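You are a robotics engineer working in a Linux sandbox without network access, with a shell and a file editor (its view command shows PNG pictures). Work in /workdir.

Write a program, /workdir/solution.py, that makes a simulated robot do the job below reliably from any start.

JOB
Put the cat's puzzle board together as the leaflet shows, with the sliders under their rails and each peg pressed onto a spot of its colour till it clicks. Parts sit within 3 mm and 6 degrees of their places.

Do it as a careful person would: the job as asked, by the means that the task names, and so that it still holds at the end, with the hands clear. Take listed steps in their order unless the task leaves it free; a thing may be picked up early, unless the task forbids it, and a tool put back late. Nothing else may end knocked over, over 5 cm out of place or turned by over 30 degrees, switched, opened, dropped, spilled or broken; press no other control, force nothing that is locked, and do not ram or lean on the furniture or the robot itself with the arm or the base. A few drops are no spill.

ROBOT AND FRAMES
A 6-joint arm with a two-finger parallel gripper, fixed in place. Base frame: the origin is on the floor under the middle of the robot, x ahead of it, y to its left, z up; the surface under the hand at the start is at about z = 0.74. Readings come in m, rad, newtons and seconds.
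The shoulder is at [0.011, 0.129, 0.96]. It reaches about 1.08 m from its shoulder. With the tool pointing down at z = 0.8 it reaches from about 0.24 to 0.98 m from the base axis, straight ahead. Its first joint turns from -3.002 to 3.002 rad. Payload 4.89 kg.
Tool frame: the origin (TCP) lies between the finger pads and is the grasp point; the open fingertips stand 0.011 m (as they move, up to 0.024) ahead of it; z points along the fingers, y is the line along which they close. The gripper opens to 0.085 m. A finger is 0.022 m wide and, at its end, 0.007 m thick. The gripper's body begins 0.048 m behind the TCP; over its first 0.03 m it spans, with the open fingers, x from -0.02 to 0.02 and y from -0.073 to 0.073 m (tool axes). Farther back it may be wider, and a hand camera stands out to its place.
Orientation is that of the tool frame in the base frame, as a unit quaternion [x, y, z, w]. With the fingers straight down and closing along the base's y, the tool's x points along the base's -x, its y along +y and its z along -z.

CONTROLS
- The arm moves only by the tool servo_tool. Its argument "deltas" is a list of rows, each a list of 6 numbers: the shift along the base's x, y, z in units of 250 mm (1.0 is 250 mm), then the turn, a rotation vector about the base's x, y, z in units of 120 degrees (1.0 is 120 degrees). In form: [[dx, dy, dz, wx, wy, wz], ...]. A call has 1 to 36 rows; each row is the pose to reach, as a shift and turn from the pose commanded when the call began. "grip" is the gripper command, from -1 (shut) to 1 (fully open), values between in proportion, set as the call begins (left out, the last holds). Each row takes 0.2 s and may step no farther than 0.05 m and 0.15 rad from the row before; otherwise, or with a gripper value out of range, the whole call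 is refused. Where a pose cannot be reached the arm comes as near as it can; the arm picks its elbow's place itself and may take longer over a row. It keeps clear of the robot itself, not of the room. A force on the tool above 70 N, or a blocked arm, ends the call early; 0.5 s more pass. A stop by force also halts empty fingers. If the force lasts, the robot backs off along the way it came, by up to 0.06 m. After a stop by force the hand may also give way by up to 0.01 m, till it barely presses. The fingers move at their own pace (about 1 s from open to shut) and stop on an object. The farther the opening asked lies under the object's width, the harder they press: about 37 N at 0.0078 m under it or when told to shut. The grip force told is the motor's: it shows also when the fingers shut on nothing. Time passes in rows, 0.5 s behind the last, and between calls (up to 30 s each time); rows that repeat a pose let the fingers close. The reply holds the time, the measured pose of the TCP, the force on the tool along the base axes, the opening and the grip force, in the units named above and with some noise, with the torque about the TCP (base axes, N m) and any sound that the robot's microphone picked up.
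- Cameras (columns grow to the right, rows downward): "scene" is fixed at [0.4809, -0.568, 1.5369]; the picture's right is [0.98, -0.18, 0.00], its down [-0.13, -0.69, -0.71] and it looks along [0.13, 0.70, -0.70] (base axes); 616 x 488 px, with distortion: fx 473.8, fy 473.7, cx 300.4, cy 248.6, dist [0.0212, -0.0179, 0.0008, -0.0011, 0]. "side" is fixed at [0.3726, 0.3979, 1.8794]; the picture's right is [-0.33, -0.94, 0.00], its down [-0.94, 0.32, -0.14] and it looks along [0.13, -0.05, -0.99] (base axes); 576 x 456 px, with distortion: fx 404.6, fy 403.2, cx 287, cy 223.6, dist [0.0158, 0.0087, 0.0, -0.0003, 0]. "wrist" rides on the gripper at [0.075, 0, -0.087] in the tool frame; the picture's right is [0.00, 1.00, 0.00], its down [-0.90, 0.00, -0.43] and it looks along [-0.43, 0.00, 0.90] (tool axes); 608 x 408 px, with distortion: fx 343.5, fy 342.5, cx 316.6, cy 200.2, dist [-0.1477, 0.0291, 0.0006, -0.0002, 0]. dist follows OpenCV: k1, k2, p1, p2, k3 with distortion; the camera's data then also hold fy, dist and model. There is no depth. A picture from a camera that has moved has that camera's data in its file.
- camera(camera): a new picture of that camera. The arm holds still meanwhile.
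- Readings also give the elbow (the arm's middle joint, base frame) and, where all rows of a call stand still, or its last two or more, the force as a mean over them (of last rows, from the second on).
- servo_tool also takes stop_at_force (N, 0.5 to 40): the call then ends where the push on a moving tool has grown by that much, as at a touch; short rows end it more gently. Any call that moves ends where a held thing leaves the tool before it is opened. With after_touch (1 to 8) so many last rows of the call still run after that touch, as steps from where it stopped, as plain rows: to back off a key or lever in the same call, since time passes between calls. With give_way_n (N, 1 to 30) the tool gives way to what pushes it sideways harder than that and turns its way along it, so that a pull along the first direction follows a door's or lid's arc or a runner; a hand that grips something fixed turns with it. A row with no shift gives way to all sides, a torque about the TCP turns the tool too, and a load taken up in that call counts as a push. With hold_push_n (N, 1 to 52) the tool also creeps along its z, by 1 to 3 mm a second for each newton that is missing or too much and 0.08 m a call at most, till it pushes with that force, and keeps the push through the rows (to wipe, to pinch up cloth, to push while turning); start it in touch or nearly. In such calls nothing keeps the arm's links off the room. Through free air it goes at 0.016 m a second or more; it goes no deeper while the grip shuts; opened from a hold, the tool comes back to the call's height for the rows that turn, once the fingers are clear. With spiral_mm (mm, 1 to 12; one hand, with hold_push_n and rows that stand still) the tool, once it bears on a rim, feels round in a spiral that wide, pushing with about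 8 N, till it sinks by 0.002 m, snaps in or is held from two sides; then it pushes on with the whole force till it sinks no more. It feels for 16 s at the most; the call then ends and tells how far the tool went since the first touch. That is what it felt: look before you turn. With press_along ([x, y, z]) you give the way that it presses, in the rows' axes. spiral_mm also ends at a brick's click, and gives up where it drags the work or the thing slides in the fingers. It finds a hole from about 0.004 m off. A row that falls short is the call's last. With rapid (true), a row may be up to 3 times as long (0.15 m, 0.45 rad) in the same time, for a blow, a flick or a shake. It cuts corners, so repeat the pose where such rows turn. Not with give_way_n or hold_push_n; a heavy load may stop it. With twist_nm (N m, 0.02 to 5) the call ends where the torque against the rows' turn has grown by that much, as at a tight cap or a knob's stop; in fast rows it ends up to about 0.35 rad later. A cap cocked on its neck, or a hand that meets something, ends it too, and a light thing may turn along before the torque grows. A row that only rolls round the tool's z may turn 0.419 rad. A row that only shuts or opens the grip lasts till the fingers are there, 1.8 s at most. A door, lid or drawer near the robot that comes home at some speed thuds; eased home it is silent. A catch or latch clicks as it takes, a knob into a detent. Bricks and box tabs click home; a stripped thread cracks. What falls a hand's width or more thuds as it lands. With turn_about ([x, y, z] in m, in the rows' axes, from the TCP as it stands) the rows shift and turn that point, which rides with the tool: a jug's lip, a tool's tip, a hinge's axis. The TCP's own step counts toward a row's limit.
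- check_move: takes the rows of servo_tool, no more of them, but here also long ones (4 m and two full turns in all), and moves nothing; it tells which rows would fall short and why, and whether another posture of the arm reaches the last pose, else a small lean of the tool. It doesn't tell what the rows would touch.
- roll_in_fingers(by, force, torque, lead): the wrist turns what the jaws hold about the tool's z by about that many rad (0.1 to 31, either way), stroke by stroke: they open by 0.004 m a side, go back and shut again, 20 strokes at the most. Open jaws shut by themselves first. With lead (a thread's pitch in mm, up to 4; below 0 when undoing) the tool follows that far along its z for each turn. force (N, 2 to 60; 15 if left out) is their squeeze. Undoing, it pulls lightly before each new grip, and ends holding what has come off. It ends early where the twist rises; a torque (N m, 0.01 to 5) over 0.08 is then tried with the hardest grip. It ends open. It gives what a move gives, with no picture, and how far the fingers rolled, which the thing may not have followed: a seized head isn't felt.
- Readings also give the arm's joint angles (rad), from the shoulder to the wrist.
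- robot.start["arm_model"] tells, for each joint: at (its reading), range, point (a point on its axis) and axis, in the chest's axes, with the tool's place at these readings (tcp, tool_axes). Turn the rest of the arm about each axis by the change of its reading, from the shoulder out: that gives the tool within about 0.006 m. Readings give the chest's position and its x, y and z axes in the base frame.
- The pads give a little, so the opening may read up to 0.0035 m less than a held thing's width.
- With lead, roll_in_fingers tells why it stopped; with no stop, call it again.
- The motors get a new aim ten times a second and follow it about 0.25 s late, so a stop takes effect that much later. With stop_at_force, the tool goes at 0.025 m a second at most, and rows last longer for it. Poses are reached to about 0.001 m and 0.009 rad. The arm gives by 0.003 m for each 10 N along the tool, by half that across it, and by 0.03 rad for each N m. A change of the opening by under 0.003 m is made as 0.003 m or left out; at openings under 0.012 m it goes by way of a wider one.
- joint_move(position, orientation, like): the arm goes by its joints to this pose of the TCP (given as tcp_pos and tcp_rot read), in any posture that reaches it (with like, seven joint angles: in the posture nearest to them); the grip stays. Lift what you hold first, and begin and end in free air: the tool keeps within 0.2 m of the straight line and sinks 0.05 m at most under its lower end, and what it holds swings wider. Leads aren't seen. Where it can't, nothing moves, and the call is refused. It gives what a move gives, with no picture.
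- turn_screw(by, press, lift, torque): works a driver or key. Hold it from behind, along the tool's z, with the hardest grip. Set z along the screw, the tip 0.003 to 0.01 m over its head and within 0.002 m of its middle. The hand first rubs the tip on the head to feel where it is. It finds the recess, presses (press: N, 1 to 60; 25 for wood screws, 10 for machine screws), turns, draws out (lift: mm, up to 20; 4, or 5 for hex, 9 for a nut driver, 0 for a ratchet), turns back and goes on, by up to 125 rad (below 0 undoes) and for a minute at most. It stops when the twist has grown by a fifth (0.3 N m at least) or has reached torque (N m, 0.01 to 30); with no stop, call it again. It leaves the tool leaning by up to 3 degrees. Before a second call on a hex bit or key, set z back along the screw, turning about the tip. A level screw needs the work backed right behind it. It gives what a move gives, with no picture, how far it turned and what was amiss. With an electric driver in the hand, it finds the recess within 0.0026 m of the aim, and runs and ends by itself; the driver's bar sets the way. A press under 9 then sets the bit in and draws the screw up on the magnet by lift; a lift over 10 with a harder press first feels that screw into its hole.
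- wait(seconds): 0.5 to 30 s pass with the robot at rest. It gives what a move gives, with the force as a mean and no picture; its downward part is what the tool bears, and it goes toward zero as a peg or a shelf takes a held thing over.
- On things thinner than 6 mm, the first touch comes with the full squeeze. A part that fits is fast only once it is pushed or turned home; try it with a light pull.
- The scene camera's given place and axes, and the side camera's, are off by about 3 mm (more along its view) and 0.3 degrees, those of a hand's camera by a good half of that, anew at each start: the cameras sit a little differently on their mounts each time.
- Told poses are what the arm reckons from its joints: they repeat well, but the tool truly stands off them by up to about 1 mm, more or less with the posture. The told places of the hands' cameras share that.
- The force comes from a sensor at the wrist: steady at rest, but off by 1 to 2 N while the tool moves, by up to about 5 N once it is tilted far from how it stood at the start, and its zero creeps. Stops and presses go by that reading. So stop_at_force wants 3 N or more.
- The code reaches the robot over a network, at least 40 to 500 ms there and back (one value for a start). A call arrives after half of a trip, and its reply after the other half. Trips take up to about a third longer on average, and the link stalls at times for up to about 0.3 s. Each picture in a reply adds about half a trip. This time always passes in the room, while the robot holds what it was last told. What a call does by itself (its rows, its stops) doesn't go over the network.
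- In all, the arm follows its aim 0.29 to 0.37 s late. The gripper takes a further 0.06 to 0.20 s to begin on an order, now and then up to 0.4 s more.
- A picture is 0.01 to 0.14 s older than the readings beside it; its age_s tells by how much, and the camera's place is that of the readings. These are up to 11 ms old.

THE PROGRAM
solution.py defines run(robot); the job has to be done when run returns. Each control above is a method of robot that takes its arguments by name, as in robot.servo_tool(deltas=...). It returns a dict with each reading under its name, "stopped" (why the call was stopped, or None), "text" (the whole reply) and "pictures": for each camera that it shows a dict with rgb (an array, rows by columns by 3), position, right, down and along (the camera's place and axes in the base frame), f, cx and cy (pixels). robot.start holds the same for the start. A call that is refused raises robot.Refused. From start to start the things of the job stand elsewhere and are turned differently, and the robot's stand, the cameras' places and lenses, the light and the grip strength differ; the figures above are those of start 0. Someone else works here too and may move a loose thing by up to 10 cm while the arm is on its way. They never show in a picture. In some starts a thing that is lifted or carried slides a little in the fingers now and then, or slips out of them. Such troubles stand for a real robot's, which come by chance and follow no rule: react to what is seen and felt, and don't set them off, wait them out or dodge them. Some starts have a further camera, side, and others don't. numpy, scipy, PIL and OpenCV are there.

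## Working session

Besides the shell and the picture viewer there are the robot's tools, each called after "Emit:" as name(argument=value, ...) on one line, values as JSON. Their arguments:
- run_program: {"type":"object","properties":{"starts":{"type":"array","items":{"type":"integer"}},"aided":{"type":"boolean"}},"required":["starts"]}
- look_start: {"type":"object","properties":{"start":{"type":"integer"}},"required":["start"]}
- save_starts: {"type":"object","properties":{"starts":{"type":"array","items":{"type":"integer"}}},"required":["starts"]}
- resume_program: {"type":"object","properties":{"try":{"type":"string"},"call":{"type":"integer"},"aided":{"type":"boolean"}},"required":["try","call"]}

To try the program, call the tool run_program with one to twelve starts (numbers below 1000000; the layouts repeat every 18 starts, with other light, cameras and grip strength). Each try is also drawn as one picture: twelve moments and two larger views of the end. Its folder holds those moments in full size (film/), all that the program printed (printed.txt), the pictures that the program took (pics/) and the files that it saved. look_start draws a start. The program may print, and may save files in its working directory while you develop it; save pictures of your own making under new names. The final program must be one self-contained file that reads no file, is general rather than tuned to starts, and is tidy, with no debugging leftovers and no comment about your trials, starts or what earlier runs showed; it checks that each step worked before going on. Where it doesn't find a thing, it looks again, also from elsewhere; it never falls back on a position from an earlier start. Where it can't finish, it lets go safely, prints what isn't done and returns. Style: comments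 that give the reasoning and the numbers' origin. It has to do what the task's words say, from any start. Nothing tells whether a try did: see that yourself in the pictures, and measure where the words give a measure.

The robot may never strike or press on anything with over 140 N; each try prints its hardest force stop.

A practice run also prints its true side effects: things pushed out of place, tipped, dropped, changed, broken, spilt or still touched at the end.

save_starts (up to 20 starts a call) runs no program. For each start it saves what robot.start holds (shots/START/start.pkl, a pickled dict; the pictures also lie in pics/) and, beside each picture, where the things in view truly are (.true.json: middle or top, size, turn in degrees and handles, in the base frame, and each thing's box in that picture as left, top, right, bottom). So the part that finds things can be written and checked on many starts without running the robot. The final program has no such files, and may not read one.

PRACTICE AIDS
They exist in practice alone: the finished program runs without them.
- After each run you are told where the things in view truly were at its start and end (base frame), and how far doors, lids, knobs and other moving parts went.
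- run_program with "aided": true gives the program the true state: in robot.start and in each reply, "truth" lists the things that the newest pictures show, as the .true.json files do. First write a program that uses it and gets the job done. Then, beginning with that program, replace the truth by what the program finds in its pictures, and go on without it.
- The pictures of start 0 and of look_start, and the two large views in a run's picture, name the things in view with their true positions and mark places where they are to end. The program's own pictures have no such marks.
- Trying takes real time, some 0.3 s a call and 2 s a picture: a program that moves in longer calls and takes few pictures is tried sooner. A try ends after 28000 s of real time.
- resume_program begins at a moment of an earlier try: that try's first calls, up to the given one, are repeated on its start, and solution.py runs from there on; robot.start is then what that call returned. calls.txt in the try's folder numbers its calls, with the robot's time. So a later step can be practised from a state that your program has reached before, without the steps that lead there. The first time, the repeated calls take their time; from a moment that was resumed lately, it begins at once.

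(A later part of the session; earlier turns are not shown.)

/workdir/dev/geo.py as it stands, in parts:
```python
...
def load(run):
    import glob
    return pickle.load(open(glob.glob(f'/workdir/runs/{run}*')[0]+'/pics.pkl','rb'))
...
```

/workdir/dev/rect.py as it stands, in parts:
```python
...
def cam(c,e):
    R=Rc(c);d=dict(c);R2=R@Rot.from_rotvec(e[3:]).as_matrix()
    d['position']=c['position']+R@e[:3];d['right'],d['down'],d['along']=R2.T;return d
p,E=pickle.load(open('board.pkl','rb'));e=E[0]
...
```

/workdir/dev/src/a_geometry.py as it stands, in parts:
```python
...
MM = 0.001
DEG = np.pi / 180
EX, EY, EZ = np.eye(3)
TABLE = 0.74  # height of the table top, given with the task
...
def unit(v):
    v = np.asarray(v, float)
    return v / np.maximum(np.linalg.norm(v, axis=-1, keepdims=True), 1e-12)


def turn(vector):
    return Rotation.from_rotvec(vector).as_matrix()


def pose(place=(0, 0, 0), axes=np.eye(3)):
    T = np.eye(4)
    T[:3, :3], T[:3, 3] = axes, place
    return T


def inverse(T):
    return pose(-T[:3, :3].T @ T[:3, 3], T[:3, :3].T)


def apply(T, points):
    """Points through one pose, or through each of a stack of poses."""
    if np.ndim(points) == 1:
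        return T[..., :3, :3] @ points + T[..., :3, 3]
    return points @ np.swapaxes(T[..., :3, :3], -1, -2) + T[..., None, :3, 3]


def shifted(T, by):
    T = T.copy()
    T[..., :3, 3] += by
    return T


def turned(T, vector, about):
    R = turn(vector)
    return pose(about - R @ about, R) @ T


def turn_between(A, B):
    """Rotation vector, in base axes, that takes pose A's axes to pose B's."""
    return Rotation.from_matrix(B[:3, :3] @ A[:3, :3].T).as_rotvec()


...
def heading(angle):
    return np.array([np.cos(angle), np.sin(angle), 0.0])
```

View /workdir/dev/v/p.png

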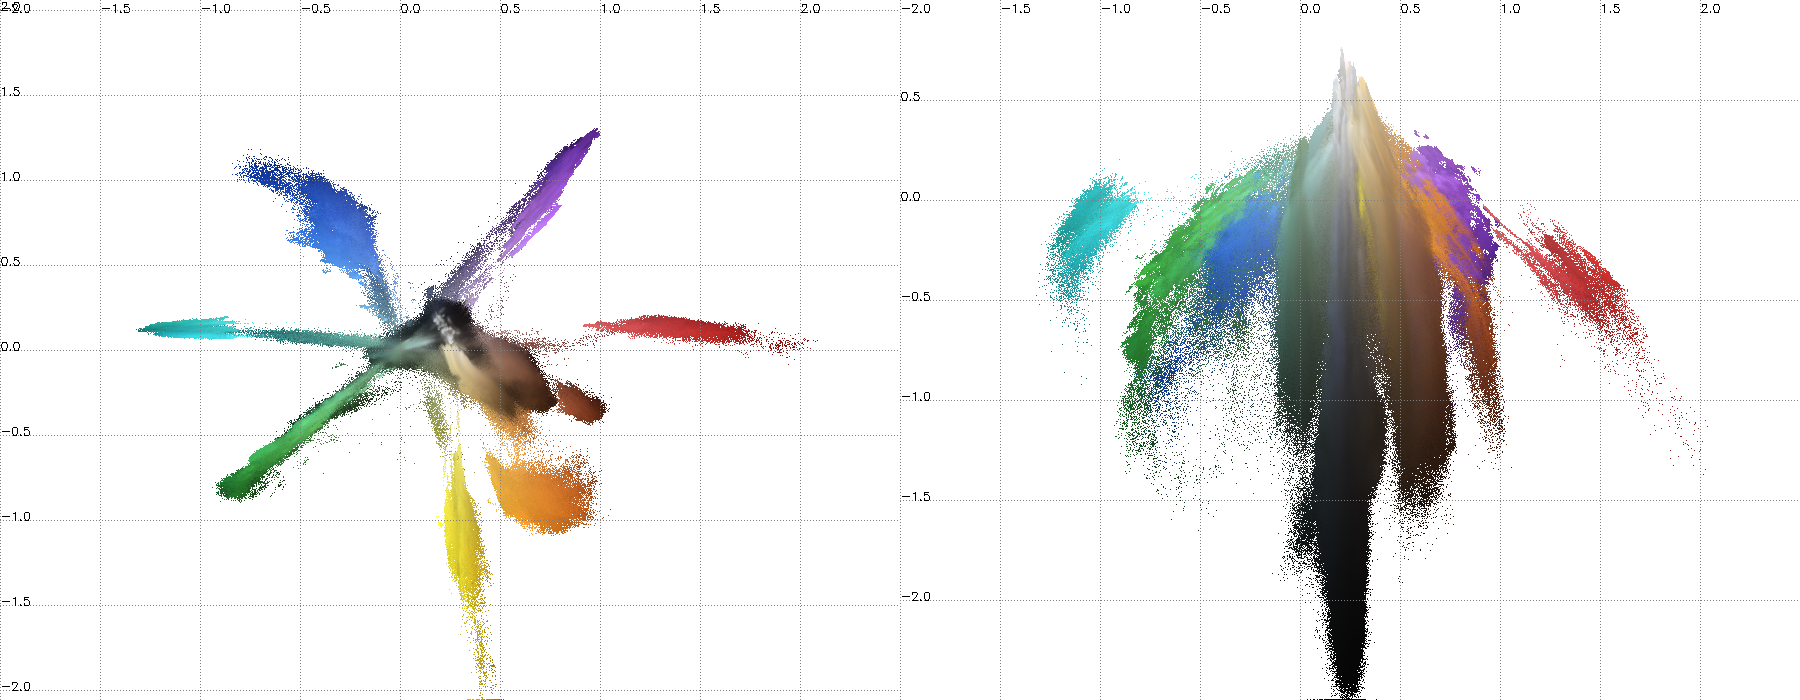

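```bash
cd /workdir/dev; cat > src/b_shapes.py <<'E'


# ---------------------------------------------------------------- colours
# Colours are told apart by log(red / green) and log(blue / green), counted from the table's own
# green, which takes out the camera's colour cast. Each runs from a pale to a deep end; the ends
# were read off hand-camera pictures. Neutral ones are split by brightness afterwards.

(UNSEEN, BENCH, WOOD, BROWN, WHITE, GREY, BLACK, CLAY,
 RED, YELLOW, BLUE, TEAL, ORANGE, GREEN, PURPLE) = range(15)
HUES = {
    BENCH: ((0.04, 0.03), (-0.20, 0.0)), WHITE: ((0.17, 0.12), (0.26, 0.24)),
    WOOD: ((0.26, 0.0), (0.48, -0.33)), BROWN: ((0.40, 0.10), (0.70, -0.24)),
    CLAY: ((0.88, -0.27), (1.05, -0.40)), RED: ((1.05, 0.14), (2.0, 0.05)),
    YELLOW: ((0.28, -0.75), (0.45, -2.5)), ORANGE: ((0.58, -0.70), (0.90, -0.95)),
    BLUE: ((-0.18, 0.50), (-0.70, 1.05)), TEAL: ((-0.75, 0.11), (-1.5, 0.13)),
    GREEN: ((-0.28, -0.25), (-0.90, -0.85)), PURPLE: ((0.52, 0.56), (1.0, 1.3))}
HUE_SPAN, HUE_STEP = 2.5, 0.01


def hue_chart():
    """The nearest colour for each cell of a grid over the two log ratios."""
    steps = np.arange(-HUE_SPAN, HUE_SPAN, HUE_STEP) + HUE_STEP / 2
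    grid = np.stack(np.meshgrid(steps, steps, indexing="ij"), -1)
    distances = []
    for pale, deep in np.array(list(HUES.values())):
        share = np.clip((grid - pale) @ (deep - pale) / np.sum((deep - pale) ** 2), 0, 1)
        distances.append(np.linalg.norm(grid - pale - share[..., None] * (deep - pale), axis=-1))
    return np.array(list(HUES), np.uint8)[np.argmin(distances, 0)]


HUE_CHART = hue_chart()


# ---------------------------------------------------------------- shapes
# All sizes are in mm and were measured in close-ups by the hand camera. A shape is a union of
# convex pieces, each given by its corners; a part's origin is the middle of its foot, z is up.

def lathe(*profile, sides=32):
    """Round piece from (radius, height) pairs."""
    a = np.arange(sides) * 2 * np.pi / sides
    return np.vstack([np.c_[r * np.cos(a), r * np.sin(a), np.full(sides, z)] for r, z in profile]) * MM


def block(xs, ys, zs):
    return np.array([(x, y, z) for x in xs for y in ys for z in zs], float) * MM


def slab(xs, outline):
    """Piece that has the same (y, z) outline at both x."""
    return np.array([(x, y, z) for x in xs for y, z in outline], float) * MM


def skin(pieces, gap):
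    """Points on the faces of convex pieces, about `gap` apart."""
    points = []
    for piece in pieces:
        for a, b, c in piece[ConvexHull(piece).simplices]:
            n = int(max(np.linalg.norm(b - a), np.linalg.norm(c - a), np.linalg.norm(c - b)) / gap * 1.5) + 1
            i, j = np.triu_indices(n + 1)
            points.append(a + np.outer(i / n, b - a) + np.outer((n - j) / n, c - a))
    points = np.vstack(points)
    return points[np.unique(np.round(points / gap), axis=0, return_index=True)[1]]


def walls(pieces):
    """Per piece the planes (normal, offset) of its faces."""
    planes = [ConvexHull(piece).equations for piece in pieces]
    return [p[np.unique(np.round(p, 4), axis=0, return_index=True)[1]] for p in planes]


def distance_to(planes, points):
    """Distance of each point from a shape, below 0 inside; it errs on the short side at corners."""
    return np.min([(points @ p[:, :3].T + p[:, 3]).max(-1) for p in planes], 0)


class Kind:
    """What is known of one sort of part.

    rests: turns (axis, degrees) from upright to each way it can lie on a flat top, upright first.
    flips: turns about its middle that leave it looking the same; round parts also spin about z.
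    """

    def __init__(self, name, colours, pieces, rests, flips=(), spins=False):
        self.name, self.colours, self.pieces, self.spins = name, colours, pieces, spins
        self.corners = np.vstack(pieces)
        self.height = self.corners[:, 2].max()
        self.middle = EZ * self.height / 2
        self.radius = np.linalg.norm(self.corners - self.middle, axis=1).max()
        self.skin = skin(pieces, 4 * MM)
        self.planes = walls(pieces)
        self.rests = [turn(axis * angle * DEG) for axis, angle in [(EZ, 0), *rests]]
        self.flips = [turned(np.eye(4), v, self.middle) for v in [np.zeros(3), *flips]]
        # Probes lie a little inside the skin, so that they show the part's colour from any side.
        spread = self.skin[np.linspace(0, len(self.skin) - 1, 48).astype(int)]
        self.probes = spread + 2 * MM * unit(self.skin.mean(0) - spread)
        self.own = np.isin(np.arange(PURPLE + 1), colours)

    def lying(self, axes, place, floor=TABLE):
        """Pose with these axes, the middle over `place` and the lowest corner on the floor."""
        T = pose(np.r_[place[:2], 0] - axes @ self.middle, axes)
        T[2, 3] = floor - (self.corners @ axes[2]).min()
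        return T


def slider(colour_name, colour):
    plate = np.vstack([block((-25, 25), (-16, 16), (0, 5.5)), block((-21, 21), (-20, 20), (0, 5.5))])
    return Kind(colour_name + " slider", [colour], [plate, lathe((9.6, 5), (9.6, 22.5), (7.5, 25.6))],
                [(EX, 120), (EY, 129), (EX, 180)], flips=[EZ * np.pi])


def peg(name, colour, height, lean):
    shape = lathe((11, 0), (11, 12), (8, height - 5), (6.1, height - 2), (3, height), sides=24)
    return Kind(name, [colour], [shape], [(EY, lean)], spins=True)


def drum(colour_name, colour):
    pieces = [lathe((19.2, -32.9), (22, -31.3), (22, 31.3), (19.2, 32.9), sides=6),
              lathe((3.3, -39.4), (3.3, 39.4), sides=8)]
    flips = [(Rotation.from_rotvec(EX * k * 60 * DEG) * Rotation.from_rotvec(EZ * j * np.pi)).as_rotvec()
             for k in range(6) for j in range(2)]
    return Kind(colour_name + " drum", [colour], [p[:, [2, 0, 1]] + EZ * 19.05 * MM for p in pieces], [], flips[1:])


HORN = np.array([(4.7, 70), (4.7, 79), (8.2, 85), (15, 85), (21.8, 75.5), (21.8, 70)])
SLIDERS = [slider("red", RED), slider("yellow", YELLOW), slider("blue", BLUE)]
PIN = Kind("stop pin", [BLACK, GREY], [lathe((8.2, 0), (9, 1.2), (9, 40.8), (7.8, 42))], [(EY, 90)],
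           flips=[EX * np.pi], spins=True)
PEGS = [peg("teal peg", TEAL, 34, 100), peg("orange peg", ORANGE, 58, 94)]
UPRIGHT = Kind("upright", [BROWN], [block((-6.9, 6.9), (-21.8, 21.8), (0, 70)), slab((-6.9, 6.9), HORN),
                                    slab((-6.9, 6.9), HORN * (-1, 1))], [(EY, 90), (EX, 90)], flips=[EZ * np.pi])
DRUMS = [drum("purple", PURPLE), drum("green", GREEN)]
CUP = Kind("cup", [WHITE, GREY], [lathe((22, 0), (23, 1.5), (23, 36))], [(EY, 90), (EX, 180)], spins=True)
COVER = Kind("cover", [BROWN], [lathe((19, 0), (19, 6)), lathe((25, 6), (25, 9.6)),
                                lathe((9.6, 9), (9.6, 26.7), (7.3, 29.8))], [(EY, 130), (EX, 180)], spins=True)
KINDS = [*SLIDERS, PIN, *PEGS, UPRIGHT, *DRUMS, CUP, COVER]

# The board's origin is the middle of its underside; x runs towards the cup wells and y towards
# the slots for the uprights.
BOARD_TOP = 24
TRACK_Y, MOUTH_X, PIN_X = -64, 60, 48
STUDS = [(-135 + 37 * i, 2) for i in range(6)]  # orange spots at even i, teal ones at odd i
STUD_HEIGHT = 9
SLOTS = [(-128 + 82 * i, 64) for i in range(3)]
WELLS = [(118, 62), (118, -2)]
RAILS = [block((-156, MOUTH_X), ys, (BOARD_TOP, 35)) for ys in ((-94, -79), (-49, -34))]
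BOARD = [block((-160, 160), (-100, 100), (0, BOARD_TOP)), *RAILS, block((-156, -144), (-79, -49), (BOARD_TOP, 32)),
         *[block((x - 3, x + 3), (y - 3, y + 3), (BOARD_TOP, BOARD_TOP + STUD_HEIGHT)) for x, y in STUDS]]
BOARD_SKIN, BOARD_PLANES = skin(BOARD, 5 * MM), walls(BOARD)


def board_edges():
    """Points on the edges in the board's top face, and the ways from the pale wood across them."""
    points, ways = [], []

    def line(a, b, way):
        for p in np.linspace(a, b, int(np.linalg.norm(np.subtract(a, b)) / 4) + 2):
            points.append(p)
            ways.append(way)

    line((-156, 100.1), (156, 100.1), (0, 1))
    line((66, -100.1), (156, -100.1), (0, -1))
    line((160.1, -96), (160.1, 96), (1, 0))
    line((-160.1, -26), (-160.1, 96), (-1, 0))
    for x, y in SLOTS:
        for s in (-1, 1):
            line((x - 4.5, y + 22.2 * s), (x + 4.5, y + 22.2 * s), (0, -s))
            line((x + 7.1 * s, y - 19), (x + 7.1 * s, y + 19), (-s, 0))
    for centre, radius in [*[(w, 23.6) for w in WELLS], ((PIN_X, TRACK_Y), 9.2), *[(s, 8.75) for s in STUDS]]:
        for a in np.linspace(0, 2 * np.pi, int(radius * 1.7), endpoint=False):
            points.append(centre + radius * heading(a)[:2])
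            ways.append(-heading(a)[:2])
    return np.c_[points, np.full(len(points), BOARD_TOP)] * MM, np.c_[ways, np.zeros(len(ways))]


BOARD_EDGES, BOARD_EDGE_WAYS = board_edges()

# The leaflet is an A3 card that leans back by 30 degrees on a stand; its origin is the middle of
# its lower edge, and x points to its back.
LEAFLET = [np.vstack([block((0, 185), (-210, 210), (0,)), block((149, 160), (-210, 210), (257,))])]
LEAFLET_SKIN, LEAFLET_PLANES = skin(LEAFLET, 12 * MM), walls(LEAFLET)


# ---------------------------------------------------------------- the hand

OPEN = 0.085
LENS = np.array([0.075, 0, -0.0868])  # the hand camera in the tool frame, given with the task
LENS_AXES = Rotation.from_matrix(np.array([[0, 1, 0], [-0.9025, 0, -0.4308], [-0.4308, 0, 0.9025]]).T).as_matrix()


def tip_lead(opening):
    """How far the fingertips stand ahead of the TCP: they swing on links 57.5 mm long, which
    gives the task's 11 mm when open and 24 mm when shut."""
    return np.sqrt(0.0575 ** 2 - (opening / 2 - 0.0057) ** 2) - 0.033


@lru_cache(None)
def hand_shape(opening_mm):
    """Convex pieces of the hand in the tool frame (fingers first), and their planes."""
    h, tip = opening_mm / 2, tip_lead(opening_mm * MM) / MM
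    finger = [block((-11, 11), (h, h + 7.5), (tip - 38, tip)),
              slab((-13, 13), [(h + 2, tip - 8), (h + 10.5, tip - 8), (h + 30, tip - 47), (h + 30, tip - 57),
                               (h + 2, tip - 52)]),
              slab((-19.5, 19.5), [(h + 3, tip - 39), (h + 13, tip - 41), (20, -82), (7, -76)]),
              slab((-12, 12), [(h + 31, tip - 46), (h + 20, tip - 50), (25, -85), (68, -93), (67, -60)])]
    body = [block((-30, 30), (-38, 38), (-90, -64)), lathe((42, -300), (42, -84), sides=8),
            block((-15, 15), (-15, 15), (-28, 2)) @ LENS_AXES.T + LENS,
            np.vstack([block((72, 84), (-6, 6), (-112, -100)), block((35,), (-6, 6), (-140, -125))]),
            block((-60, -35), (-22, 22), (-132, -88))]
    pieces = [p * (1, side, 1) for p in finger for side in (1, -1)] + body
    return pieces, walls(pieces)


def hand(opening):
    return hand_shape(int(round(np.clip(opening, 0, OPEN) / MM)))
E
sed -i '1i from functools import lru_cache\n' src/a_geometry.py
cat > src/c_vision.py <<'E'


# ---------------------------------------------------------------- pictures

class Camera:
    """What is learnt about one camera: its colour cast and how it really sits on its mount."""

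    def __init__(self):
        self.cast = np.array([-0.22, -0.14, 4.85])  # the table's log ratios and log brightness
        self.mount = np.eye(4)

    def classify(self, rgb):
        logs = np.log(rgb + 6)  # the offset tames the grain in dark pixels
        hue = np.dstack([logs[..., 0] - logs[..., 1], logs[..., 2] - logs[..., 1]])
        light = logs.mean(2)
        # Home in on the table's green from the side that faces away from the grey floor.
        hues, green = hue[::4, ::4].reshape(-1, 2), np.array([-0.35, -0.17])
        for radius in (0.25, 0.15, 0.1, 0.08):
            near = np.linalg.norm(hues - green, axis=1) < radius
            green = np.median(hues[near], 0) if near.any() else green
        if near.mean() > 0.08 and green[0] < -0.08:
            self.cast = np.r_[green, np.median(light[::4, ::4].ravel()[near])]
        cell = np.clip((hue - self.cast[:2] + HUE_SPAN) / HUE_STEP, 0, len(HUE_CHART) - 1).astype(int)
        labels = HUE_CHART[cell[..., 0], cell[..., 1]]
        level = self.cast[2]
        if near.mean() <= 0.08 and np.mean(labels == WOOD) > 0.2:
            level = np.percentile(light[labels == WOOD], 70) - 0.42  # pale wood is that much brighter
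        neutral = labels == WHITE
        labels[neutral & (light < level - 0.15)] = GREY
        labels[(neutral & (light < level - 0.85)) | ((labels == BENCH) & (light < level - 1.0))] = BLACK
        return labels


class View:
    """One picture: its colours, the camera's geometry and, for the hand camera, the tool's pose."""

    def __init__(self, picture, camera, opening=None):
        self.camera, self.opening = camera, opening
        self.rgb = cv2.GaussianBlur(np.asarray(picture["rgb"], np.float32), (0, 0), 0.7)
        self.labels = camera.classify(self.rgb)
        axes = np.array([picture["right"], picture["down"], picture["along"]], float).T
        self.told = pose(picture["position"], Rotation.from_matrix(axes).as_matrix())
        self.focal = np.array([picture["f"], picture.get("fy", picture["f"])])
        self.centre = np.array([picture["cx"], picture["cy"]])
        self.dist = picture.get("dist", np.zeros(5))
        self.fingers = np.zeros(self.labels.shape, bool)
        if opening is not None:
            # The camera's told pose is steadier than the reading of the tool's turn.
            self.tool = self.told @ inverse(pose(LENS, LENS_AXES))
            fingers = [apply(self.tool, piece[piece[:, 2] > -0.095]) for piece in hand(opening)[0][:8]]
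            self.fingers = self.paint(fingers, grow=3)

    @property
    def eye(self):
        return self.told @ self.camera.mount

    def project(self, points, eye=None):
        eye = self.eye if eye is None else eye
        q = (points - eye[:3, 3]) @ eye[:3, :3]
        # The clip keeps the lens formula from folding far-off points back into the picture.
        x, y = (np.clip(q[..., k] / np.maximum(q[..., 2], 1e-3), -1.3, 1.3) for k in (0, 1))
        k1, k2, p1, p2, k3 = self.dist
        r = x * x + y * y
        gain = 1 + r * (k1 + r * (k2 + r * k3))
        return np.stack([x * gain + 2 * p1 * x * y + p2 * (r + 2 * x * x),
                         y * gain + 2 * p2 * x * y + p1 * (r + 2 * y * y)], -1) * self.focal + self.centre

    def pixel_size(self, point):
        return np.linalg.norm(point - self.told[:3, 3]) / self.focal[0]

    def read(self, image, pixels, outside=0):
        u, v = np.rint(pixels[..., 0]).astype(int), np.rint(pixels[..., 1]).astype(int)
        inside = (u >= 0) & (v >= 0) & (u < image.shape[1]) & (v < image.shape[0])
        return np.where(inside, image[np.where(inside, v, 0), np.where(inside, u, 0)], outside)

    def shows(self, points, pixels):
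        """Which points are in the picture and not behind a finger. The camera sits in the middle
        plane of the jaws, so nothing that lies between them is hidden by them."""
        seen = ~self.read(self.fingers, pixels, True)
        if self.opening is not None:
            between = np.abs(apply(inverse(self.tool), points)[..., 1]) < self.opening / 2 + 1.5 * MM
            seen |= between & (self.read(self.labels, pixels) != UNSEEN)
        return seen

    def colours_at(self, points):
        pixels = self.project(points)
        return np.where(self.read(self.fingers, pixels, True), UNSEEN, self.read(self.labels, pixels))

    def paint(self, pieces, grow=0):
        """Mask of the pixels that convex pieces (in the base frame) cover."""
        mask = np.zeros(self.labels.shape, np.uint8)
        for piece in pieces:
            hull = np.rint(cv2.convexHull(self.project(piece).astype(np.float32)) * 16).astype(np.int32)
            cv2.fillConvexPoly(mask, hull, 1, shift=4)
        if grow:
            disc = cv2.getStructuringElement(cv2.MORPH_ELLIPSE, (2 * abs(grow) + 1,) * 2)
            mask = cv2.dilate(mask, disc) if grow > 0 else cv2.erode(mask, disc)
        return mask > 0

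    def outline(self, pieces):
        """Points on the outline of convex pieces, every 2.5 px, with their outward normals in the picture."""
        rims = []
        for piece in pieces:
            pixels = self.project(piece)
            ring = cv2.convexHull(pixels.astype(np.float32), returnPoints=False)[:, 0]
            if len(ring) < 3:
                continue
            ring = np.r_[ring, ring[0]]
            sides = np.diff(pixels[ring], axis=0)
            rims.append((piece[ring], pixels[ring], unit(sides[:, ::-1] * (1, -1)), np.linalg.norm(sides, axis=1)))
        points, normals = [np.zeros((0, 3))], [np.zeros((0, 2))]
        for k, (corners, _, ways, lengths) in enumerate(rims):
            ends = np.r_[0, np.cumsum(lengths)]
            at = np.arange(1, ends[-1], 2.5)
            side = np.searchsorted(ends, at) - 1
            share = ((at - ends[side]) / lengths[side])[:, None]
            spots = corners[side] * (1 - share) + corners[side + 1] * share
            pixels, free = self.project(spots), np.ones(len(at), bool)
            for _, rim, rim_ways, _ in rims[:k] + rims[k + 1:]:
                free &= (pixels @ rim_ways.T - np.sum(rim[:-1] * rim_ways, 1)).max(1) > 1
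            free &= self.shows(spots, pixels)
            points.append(spots[free])
            normals.append(ways[side][free])
        return np.vstack(points), np.vstack(normals)

    def profiles(self, pixels, normals, offsets):
        """Colours along short lines through the pixels."""
        lines = (pixels[:, None] + normals[:, None] * offsets[..., None]).astype(np.float32)
        return cv2.remap(self.rgb, lines[..., 0], lines[..., 1], cv2.INTER_LINEAR, borderMode=cv2.BORDER_REPLICATE)


def steepest(values, offsets):
    """Where each profile (sampled every half pixel) falls most steeply, and by how much a pixel."""
    fall = values[:, :-2] - values[:, 2:]
    k, rows = np.clip(fall.argmax(1), 1, fall.shape[1] - 2), np.arange(len(fall))
    a, b, c = fall[rows, k - 1], fall[rows, k], fall[rows, k + 1]
    fine = np.clip((a - c) / np.minimum(a - 2 * b + c, -1e-6) / 4, -0.5, 0.5)
    return np.broadcast_to(offsets, values.shape)[rows, k + 1] + fine, b


def part_edges(view, kind, T, reach):
    """Outline points of a part at pose T, their normals, and how far out (px) the picture has the edge."""
    points, normals = view.outline([apply(T, piece) for piece in kind.pieces])
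    if not len(points):
        return points, normals, np.zeros(0)
    pixels = view.project(points)
    steps = np.arange(-reach - 4, reach + 4) + 0.5
    labels = view.read(view.labels, pixels[:, None] + normals[:, None] * steps[:, None])
    own = np.c_[np.zeros(len(points)), np.cumsum(kind.own[labels], 1)]
    drop = 2 * own[:, 4:-4] - own[:, :-8] - own[:, 8:]  # own colour in the 4 px before, less the 4 px after
    places = np.arange(-reach, reach + 1)
    best = (drop - np.abs(places) / (reach + 1)).argmax(1)
    rows = np.arange(len(points))
    found = (drop[rows, best] >= 3) & (labels[rows, best + 6] != UNSEEN)
    # The labels give the edge to a pixel or so; the blur between the two sides' colours gives the rest.
    offsets = places[best][:, None] + np.arange(-2.5, 3.6, 0.5)
    colours = view.profiles(pixels, normals, offsets)
    colours -= 0.5 * colours.mean(2, keepdims=True)  # hue counts more than brightness, which shadows change
    contrast = unit(colours[:, :2].mean(1) - colours[:, -2:].mean(1))
    out, _ = steepest(np.einsum("nkc,nc->nk", colours, contrast), offsets)
    return points, normals, np.where(found, out, np.nan)


def top_edges(view, covered, T, reach):
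    """As part_edges, for the edges in the board's top; `covered` masks the parts in front of it."""
    points, ways = apply(T, BOARD_EDGES), BOARD_EDGE_WAYS @ T[:3, :3].T
    pixels = view.project(points)
    along = unit(view.project(points + MM * np.cross(EZ, ways)) - pixels)
    normals = along[:, ::-1] * (1, -1)
    normals *= np.sign(np.sum(normals * (view.project(points + MM * ways) - pixels), 1))[:, None]
    keep = ~np.any([view.read(covered | view.fingers, pixels + k * normals, True) for k in (-4, 0, 4)], 0)
    points, pixels, normals = points[keep], pixels[keep], normals[keep]
    if not len(points):
        return points, normals, np.zeros(0)
    offsets = np.arange(-reach - 1, reach + 1.1, 0.5)
    out, fall = steepest(view.profiles(pixels, normals, offsets).mean(2), offsets)
    on_wood = view.read(view.labels, pixels + (out - 3)[:, None] * normals) == WOOD
    return points, normals, np.where((fall > 7) & on_wood, out, np.nan)


def fit_pose(T, views, edges, about, spread, axes=np.eye(3), reaches=(8, 5, 3)):
    """Moves a pose till the model's edges lie on those in the pictures.

    spread: how far off the pose may be, along and about `axes` through the model's point `about`.
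    Returns the pose, the share of the visible edge points that agree within 1.3 px, and their number.
    """
    first, spread, agreement, count = T, np.asarray(spread, float), 0.0, 0
    for reach in reaches:
        found, count = [], 0
        for view in views:
            points, normals, out = edges(view, T, reach)
            ok, count = np.isfinite(out), count + len(out)
            if ok.any():
                aims = view.project(points[ok]) + normals[ok] * out[ok, None]
                found.append((view, apply(inverse(T), points[ok]), normals[ok], aims))
        if sum(len(f[1]) for f in found) < 6:
            return first, 0.0, count
        for scale in (reach / 2, reach / 4, reach / 5):
            centre, rows, errors = apply(T, about), [], []
            for view, local, normals, aims in found:
                points = apply(T, local)
                pixels = view.project(points + np.vstack([np.zeros(3), np.eye(3) * 1e-4])[:, None])
                slope = np.sum((pixels[1:] - pixels[0]) * normals, -1).T / 1e-4
                rows.append(np.c_[slope @ axes, np.cross(points - centre, slope) @ axes] * spread)
                errors.append(np.sum((aims - pixels[0]) * normals, 1))
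            rows, errors = np.vstack(rows), np.concatenate(errors)
            weighted = rows / (1 + (errors / scale) ** 2)[:, None]
            gone = np.r_[(centre - apply(first, about)) @ axes, turn_between(first, T) @ axes]
            step = np.linalg.solve(weighted.T @ rows + np.eye(6), weighted.T @ errors - gone / np.maximum(spread, 1e-3))
            agreement = np.sum(np.abs(errors - rows @ step) < 1.3) / count
            step *= spread
            T = shifted(turned(T, axes @ step[3:], centre), axes @ step[:3])
    return T, agreement, count


FLAT = np.array([20 * MM, 20 * MM, 0, 0, 0, 30 * DEG])  # a thing on a flat top only slides and spins
FREE = np.array([15 * MM] * 3 + [20 * DEG] * 3)


def fit_part(kind, T, views, spread=FLAT, **options):
    return fit_pose(T, views, lambda view, at, reach: part_edges(view, kind, at, reach), kind.middle, spread, **options)


def fit_board(T, views, in_front, **options):
    covered = {view: view.paint(in_front + [apply(T, piece) for piece in BOARD[1:]], grow=2) for view in views}
    return fit_pose(T, views, lambda view, at, reach: top_edges(view, covered[view], at, reach), np.zeros(3),
                    FLAT / 4, **options)


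def calibrate(camera, board, views, in_front):
    """Finds how the hand camera really sits, from views of the board with the hand turned different
    ways. The task gives the size of that error: some 2 mm and 0.2 degrees."""
    def poses(x):
        return (shifted(turned(board, EZ * x[2] * DEG, board[:3, 3]), np.r_[x[:2], 0] * MM),
                pose(x[3:6] * 2 * MM, turn(x[6:] * 0.2 * DEG)))

    def errors(x):
        T, mount = poses(x)
        return np.concatenate([np.sum((view.project(apply(T, local), view.told @ mount) - aims) * normals, 1)
                               for view, local, normals, aims in found] + [0.5 * x[3:]])

    x = np.zeros(9)
    for reach in (7, 4, 3):
        T, camera.mount = poses(x)
        found = []
        for view in views:
            covered = view.paint(in_front + [apply(T, piece) for piece in BOARD[1:]], grow=2)
            points, normals, out = top_edges(view, covered, T, reach)
            ok = np.isfinite(out)
            found.append((view, apply(inverse(T), points[ok]), normals[ok],
                          view.project(points[ok]) + normals[ok] * out[ok, None]))
        x = least_squares(errors, x, loss="cauchy", f_scale=reach / 5, diff_step=None).x
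    T, camera.mount = poses(x)
    return T
E
cat > lib.py <<'E'
import glob,pickle,time,sys
_src=''.join(open(f).read() for f in sorted(glob.glob('/workdir/dev/src/*.py')))
open('/workdir/dev/_all.py','w').write(_src)
sys.path.insert(0,'/workdir/dev')
from _all import *
np.set_printoptions(precision=3,suppress=True,linewidth=200)
PAL=np.array([(0,0,0),(90,130,110),(230,210,170),(120,60,40),(255,255,255),(130,130,140),(25,25,25),(200,90,60),(255,0,0),(255,255,0),(0,60,255),(0,255,255),(255,140,0),(0,220,0),(170,0,255)],np.uint8)
def loadp(run): return pickle.load(open(f'/workdir/runs/{run}/pics.pkl','rb'))
def mkviews(P):
    cams={k:Camera() for k in('scene','side','wrist')}
    return cams,[View(c,cams[c['cam']],c['opening'] if c['cam']=='wrist' else None) for c in P]
def grid(ims,n,name='/workdir/dev/v/p.png',s=1):
    h=max(i.shape[0] for i in ims);w=max(i.shape[1] for i in ims)
    ims=[np.pad(i.astype(np.uint8),((0,h-i.shape[0]),(0,w-i.shape[1]),(0,0))) for i in ims]
    while len(ims)%n: ims.append(ims[0]*0)
    im=np.vstack([np.hstack(ims[k:k+n]) for k in range(0,len(ims),n)])
    cv2.imwrite(name,cv2.resize(im,None,fx=s,fy=s,interpolation=cv2.INTER_AREA if s<1 else cv2.INTER_CUBIC)[:,:,::-1])
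def draw(im,v,pieces,col=(255,0,255)):
    m=v.paint(pieces).astype(np.uint8);im[(cv2.dilate(m,np.ones((3,3),np.uint8))-m)>0]=col
E
python3 -c "
from lib import *
P=loadp('005_start0');cams,V=mkviews(P);ims=[]
for i in (26,28,31):
    im=P[i]['rgb'].copy()
    for p in hand(P[i]['opening'])[0]: draw(im,V[i],[apply(P[i]['cmd'],p)])
    ims.append(cv2.resize(im[170:390,170:474],None,fx=2,fy=2)[:408])
for i in (27,30,25):
    im=P[i]['rgb'].copy();m=V[i].fingers.astype(np.uint8);im[(cv2.dilate(m,np.ones((3,3),np.uint8))-m)>0]=(255,0,255);ims.append(im)
P=loadp('006_start9');cams,V=mkviews(P)
ims+=[PAL[V[i].labels] for i in (4,5,12)]
grid(ims,3,s=.85)
"
```

```text
(no output)
```

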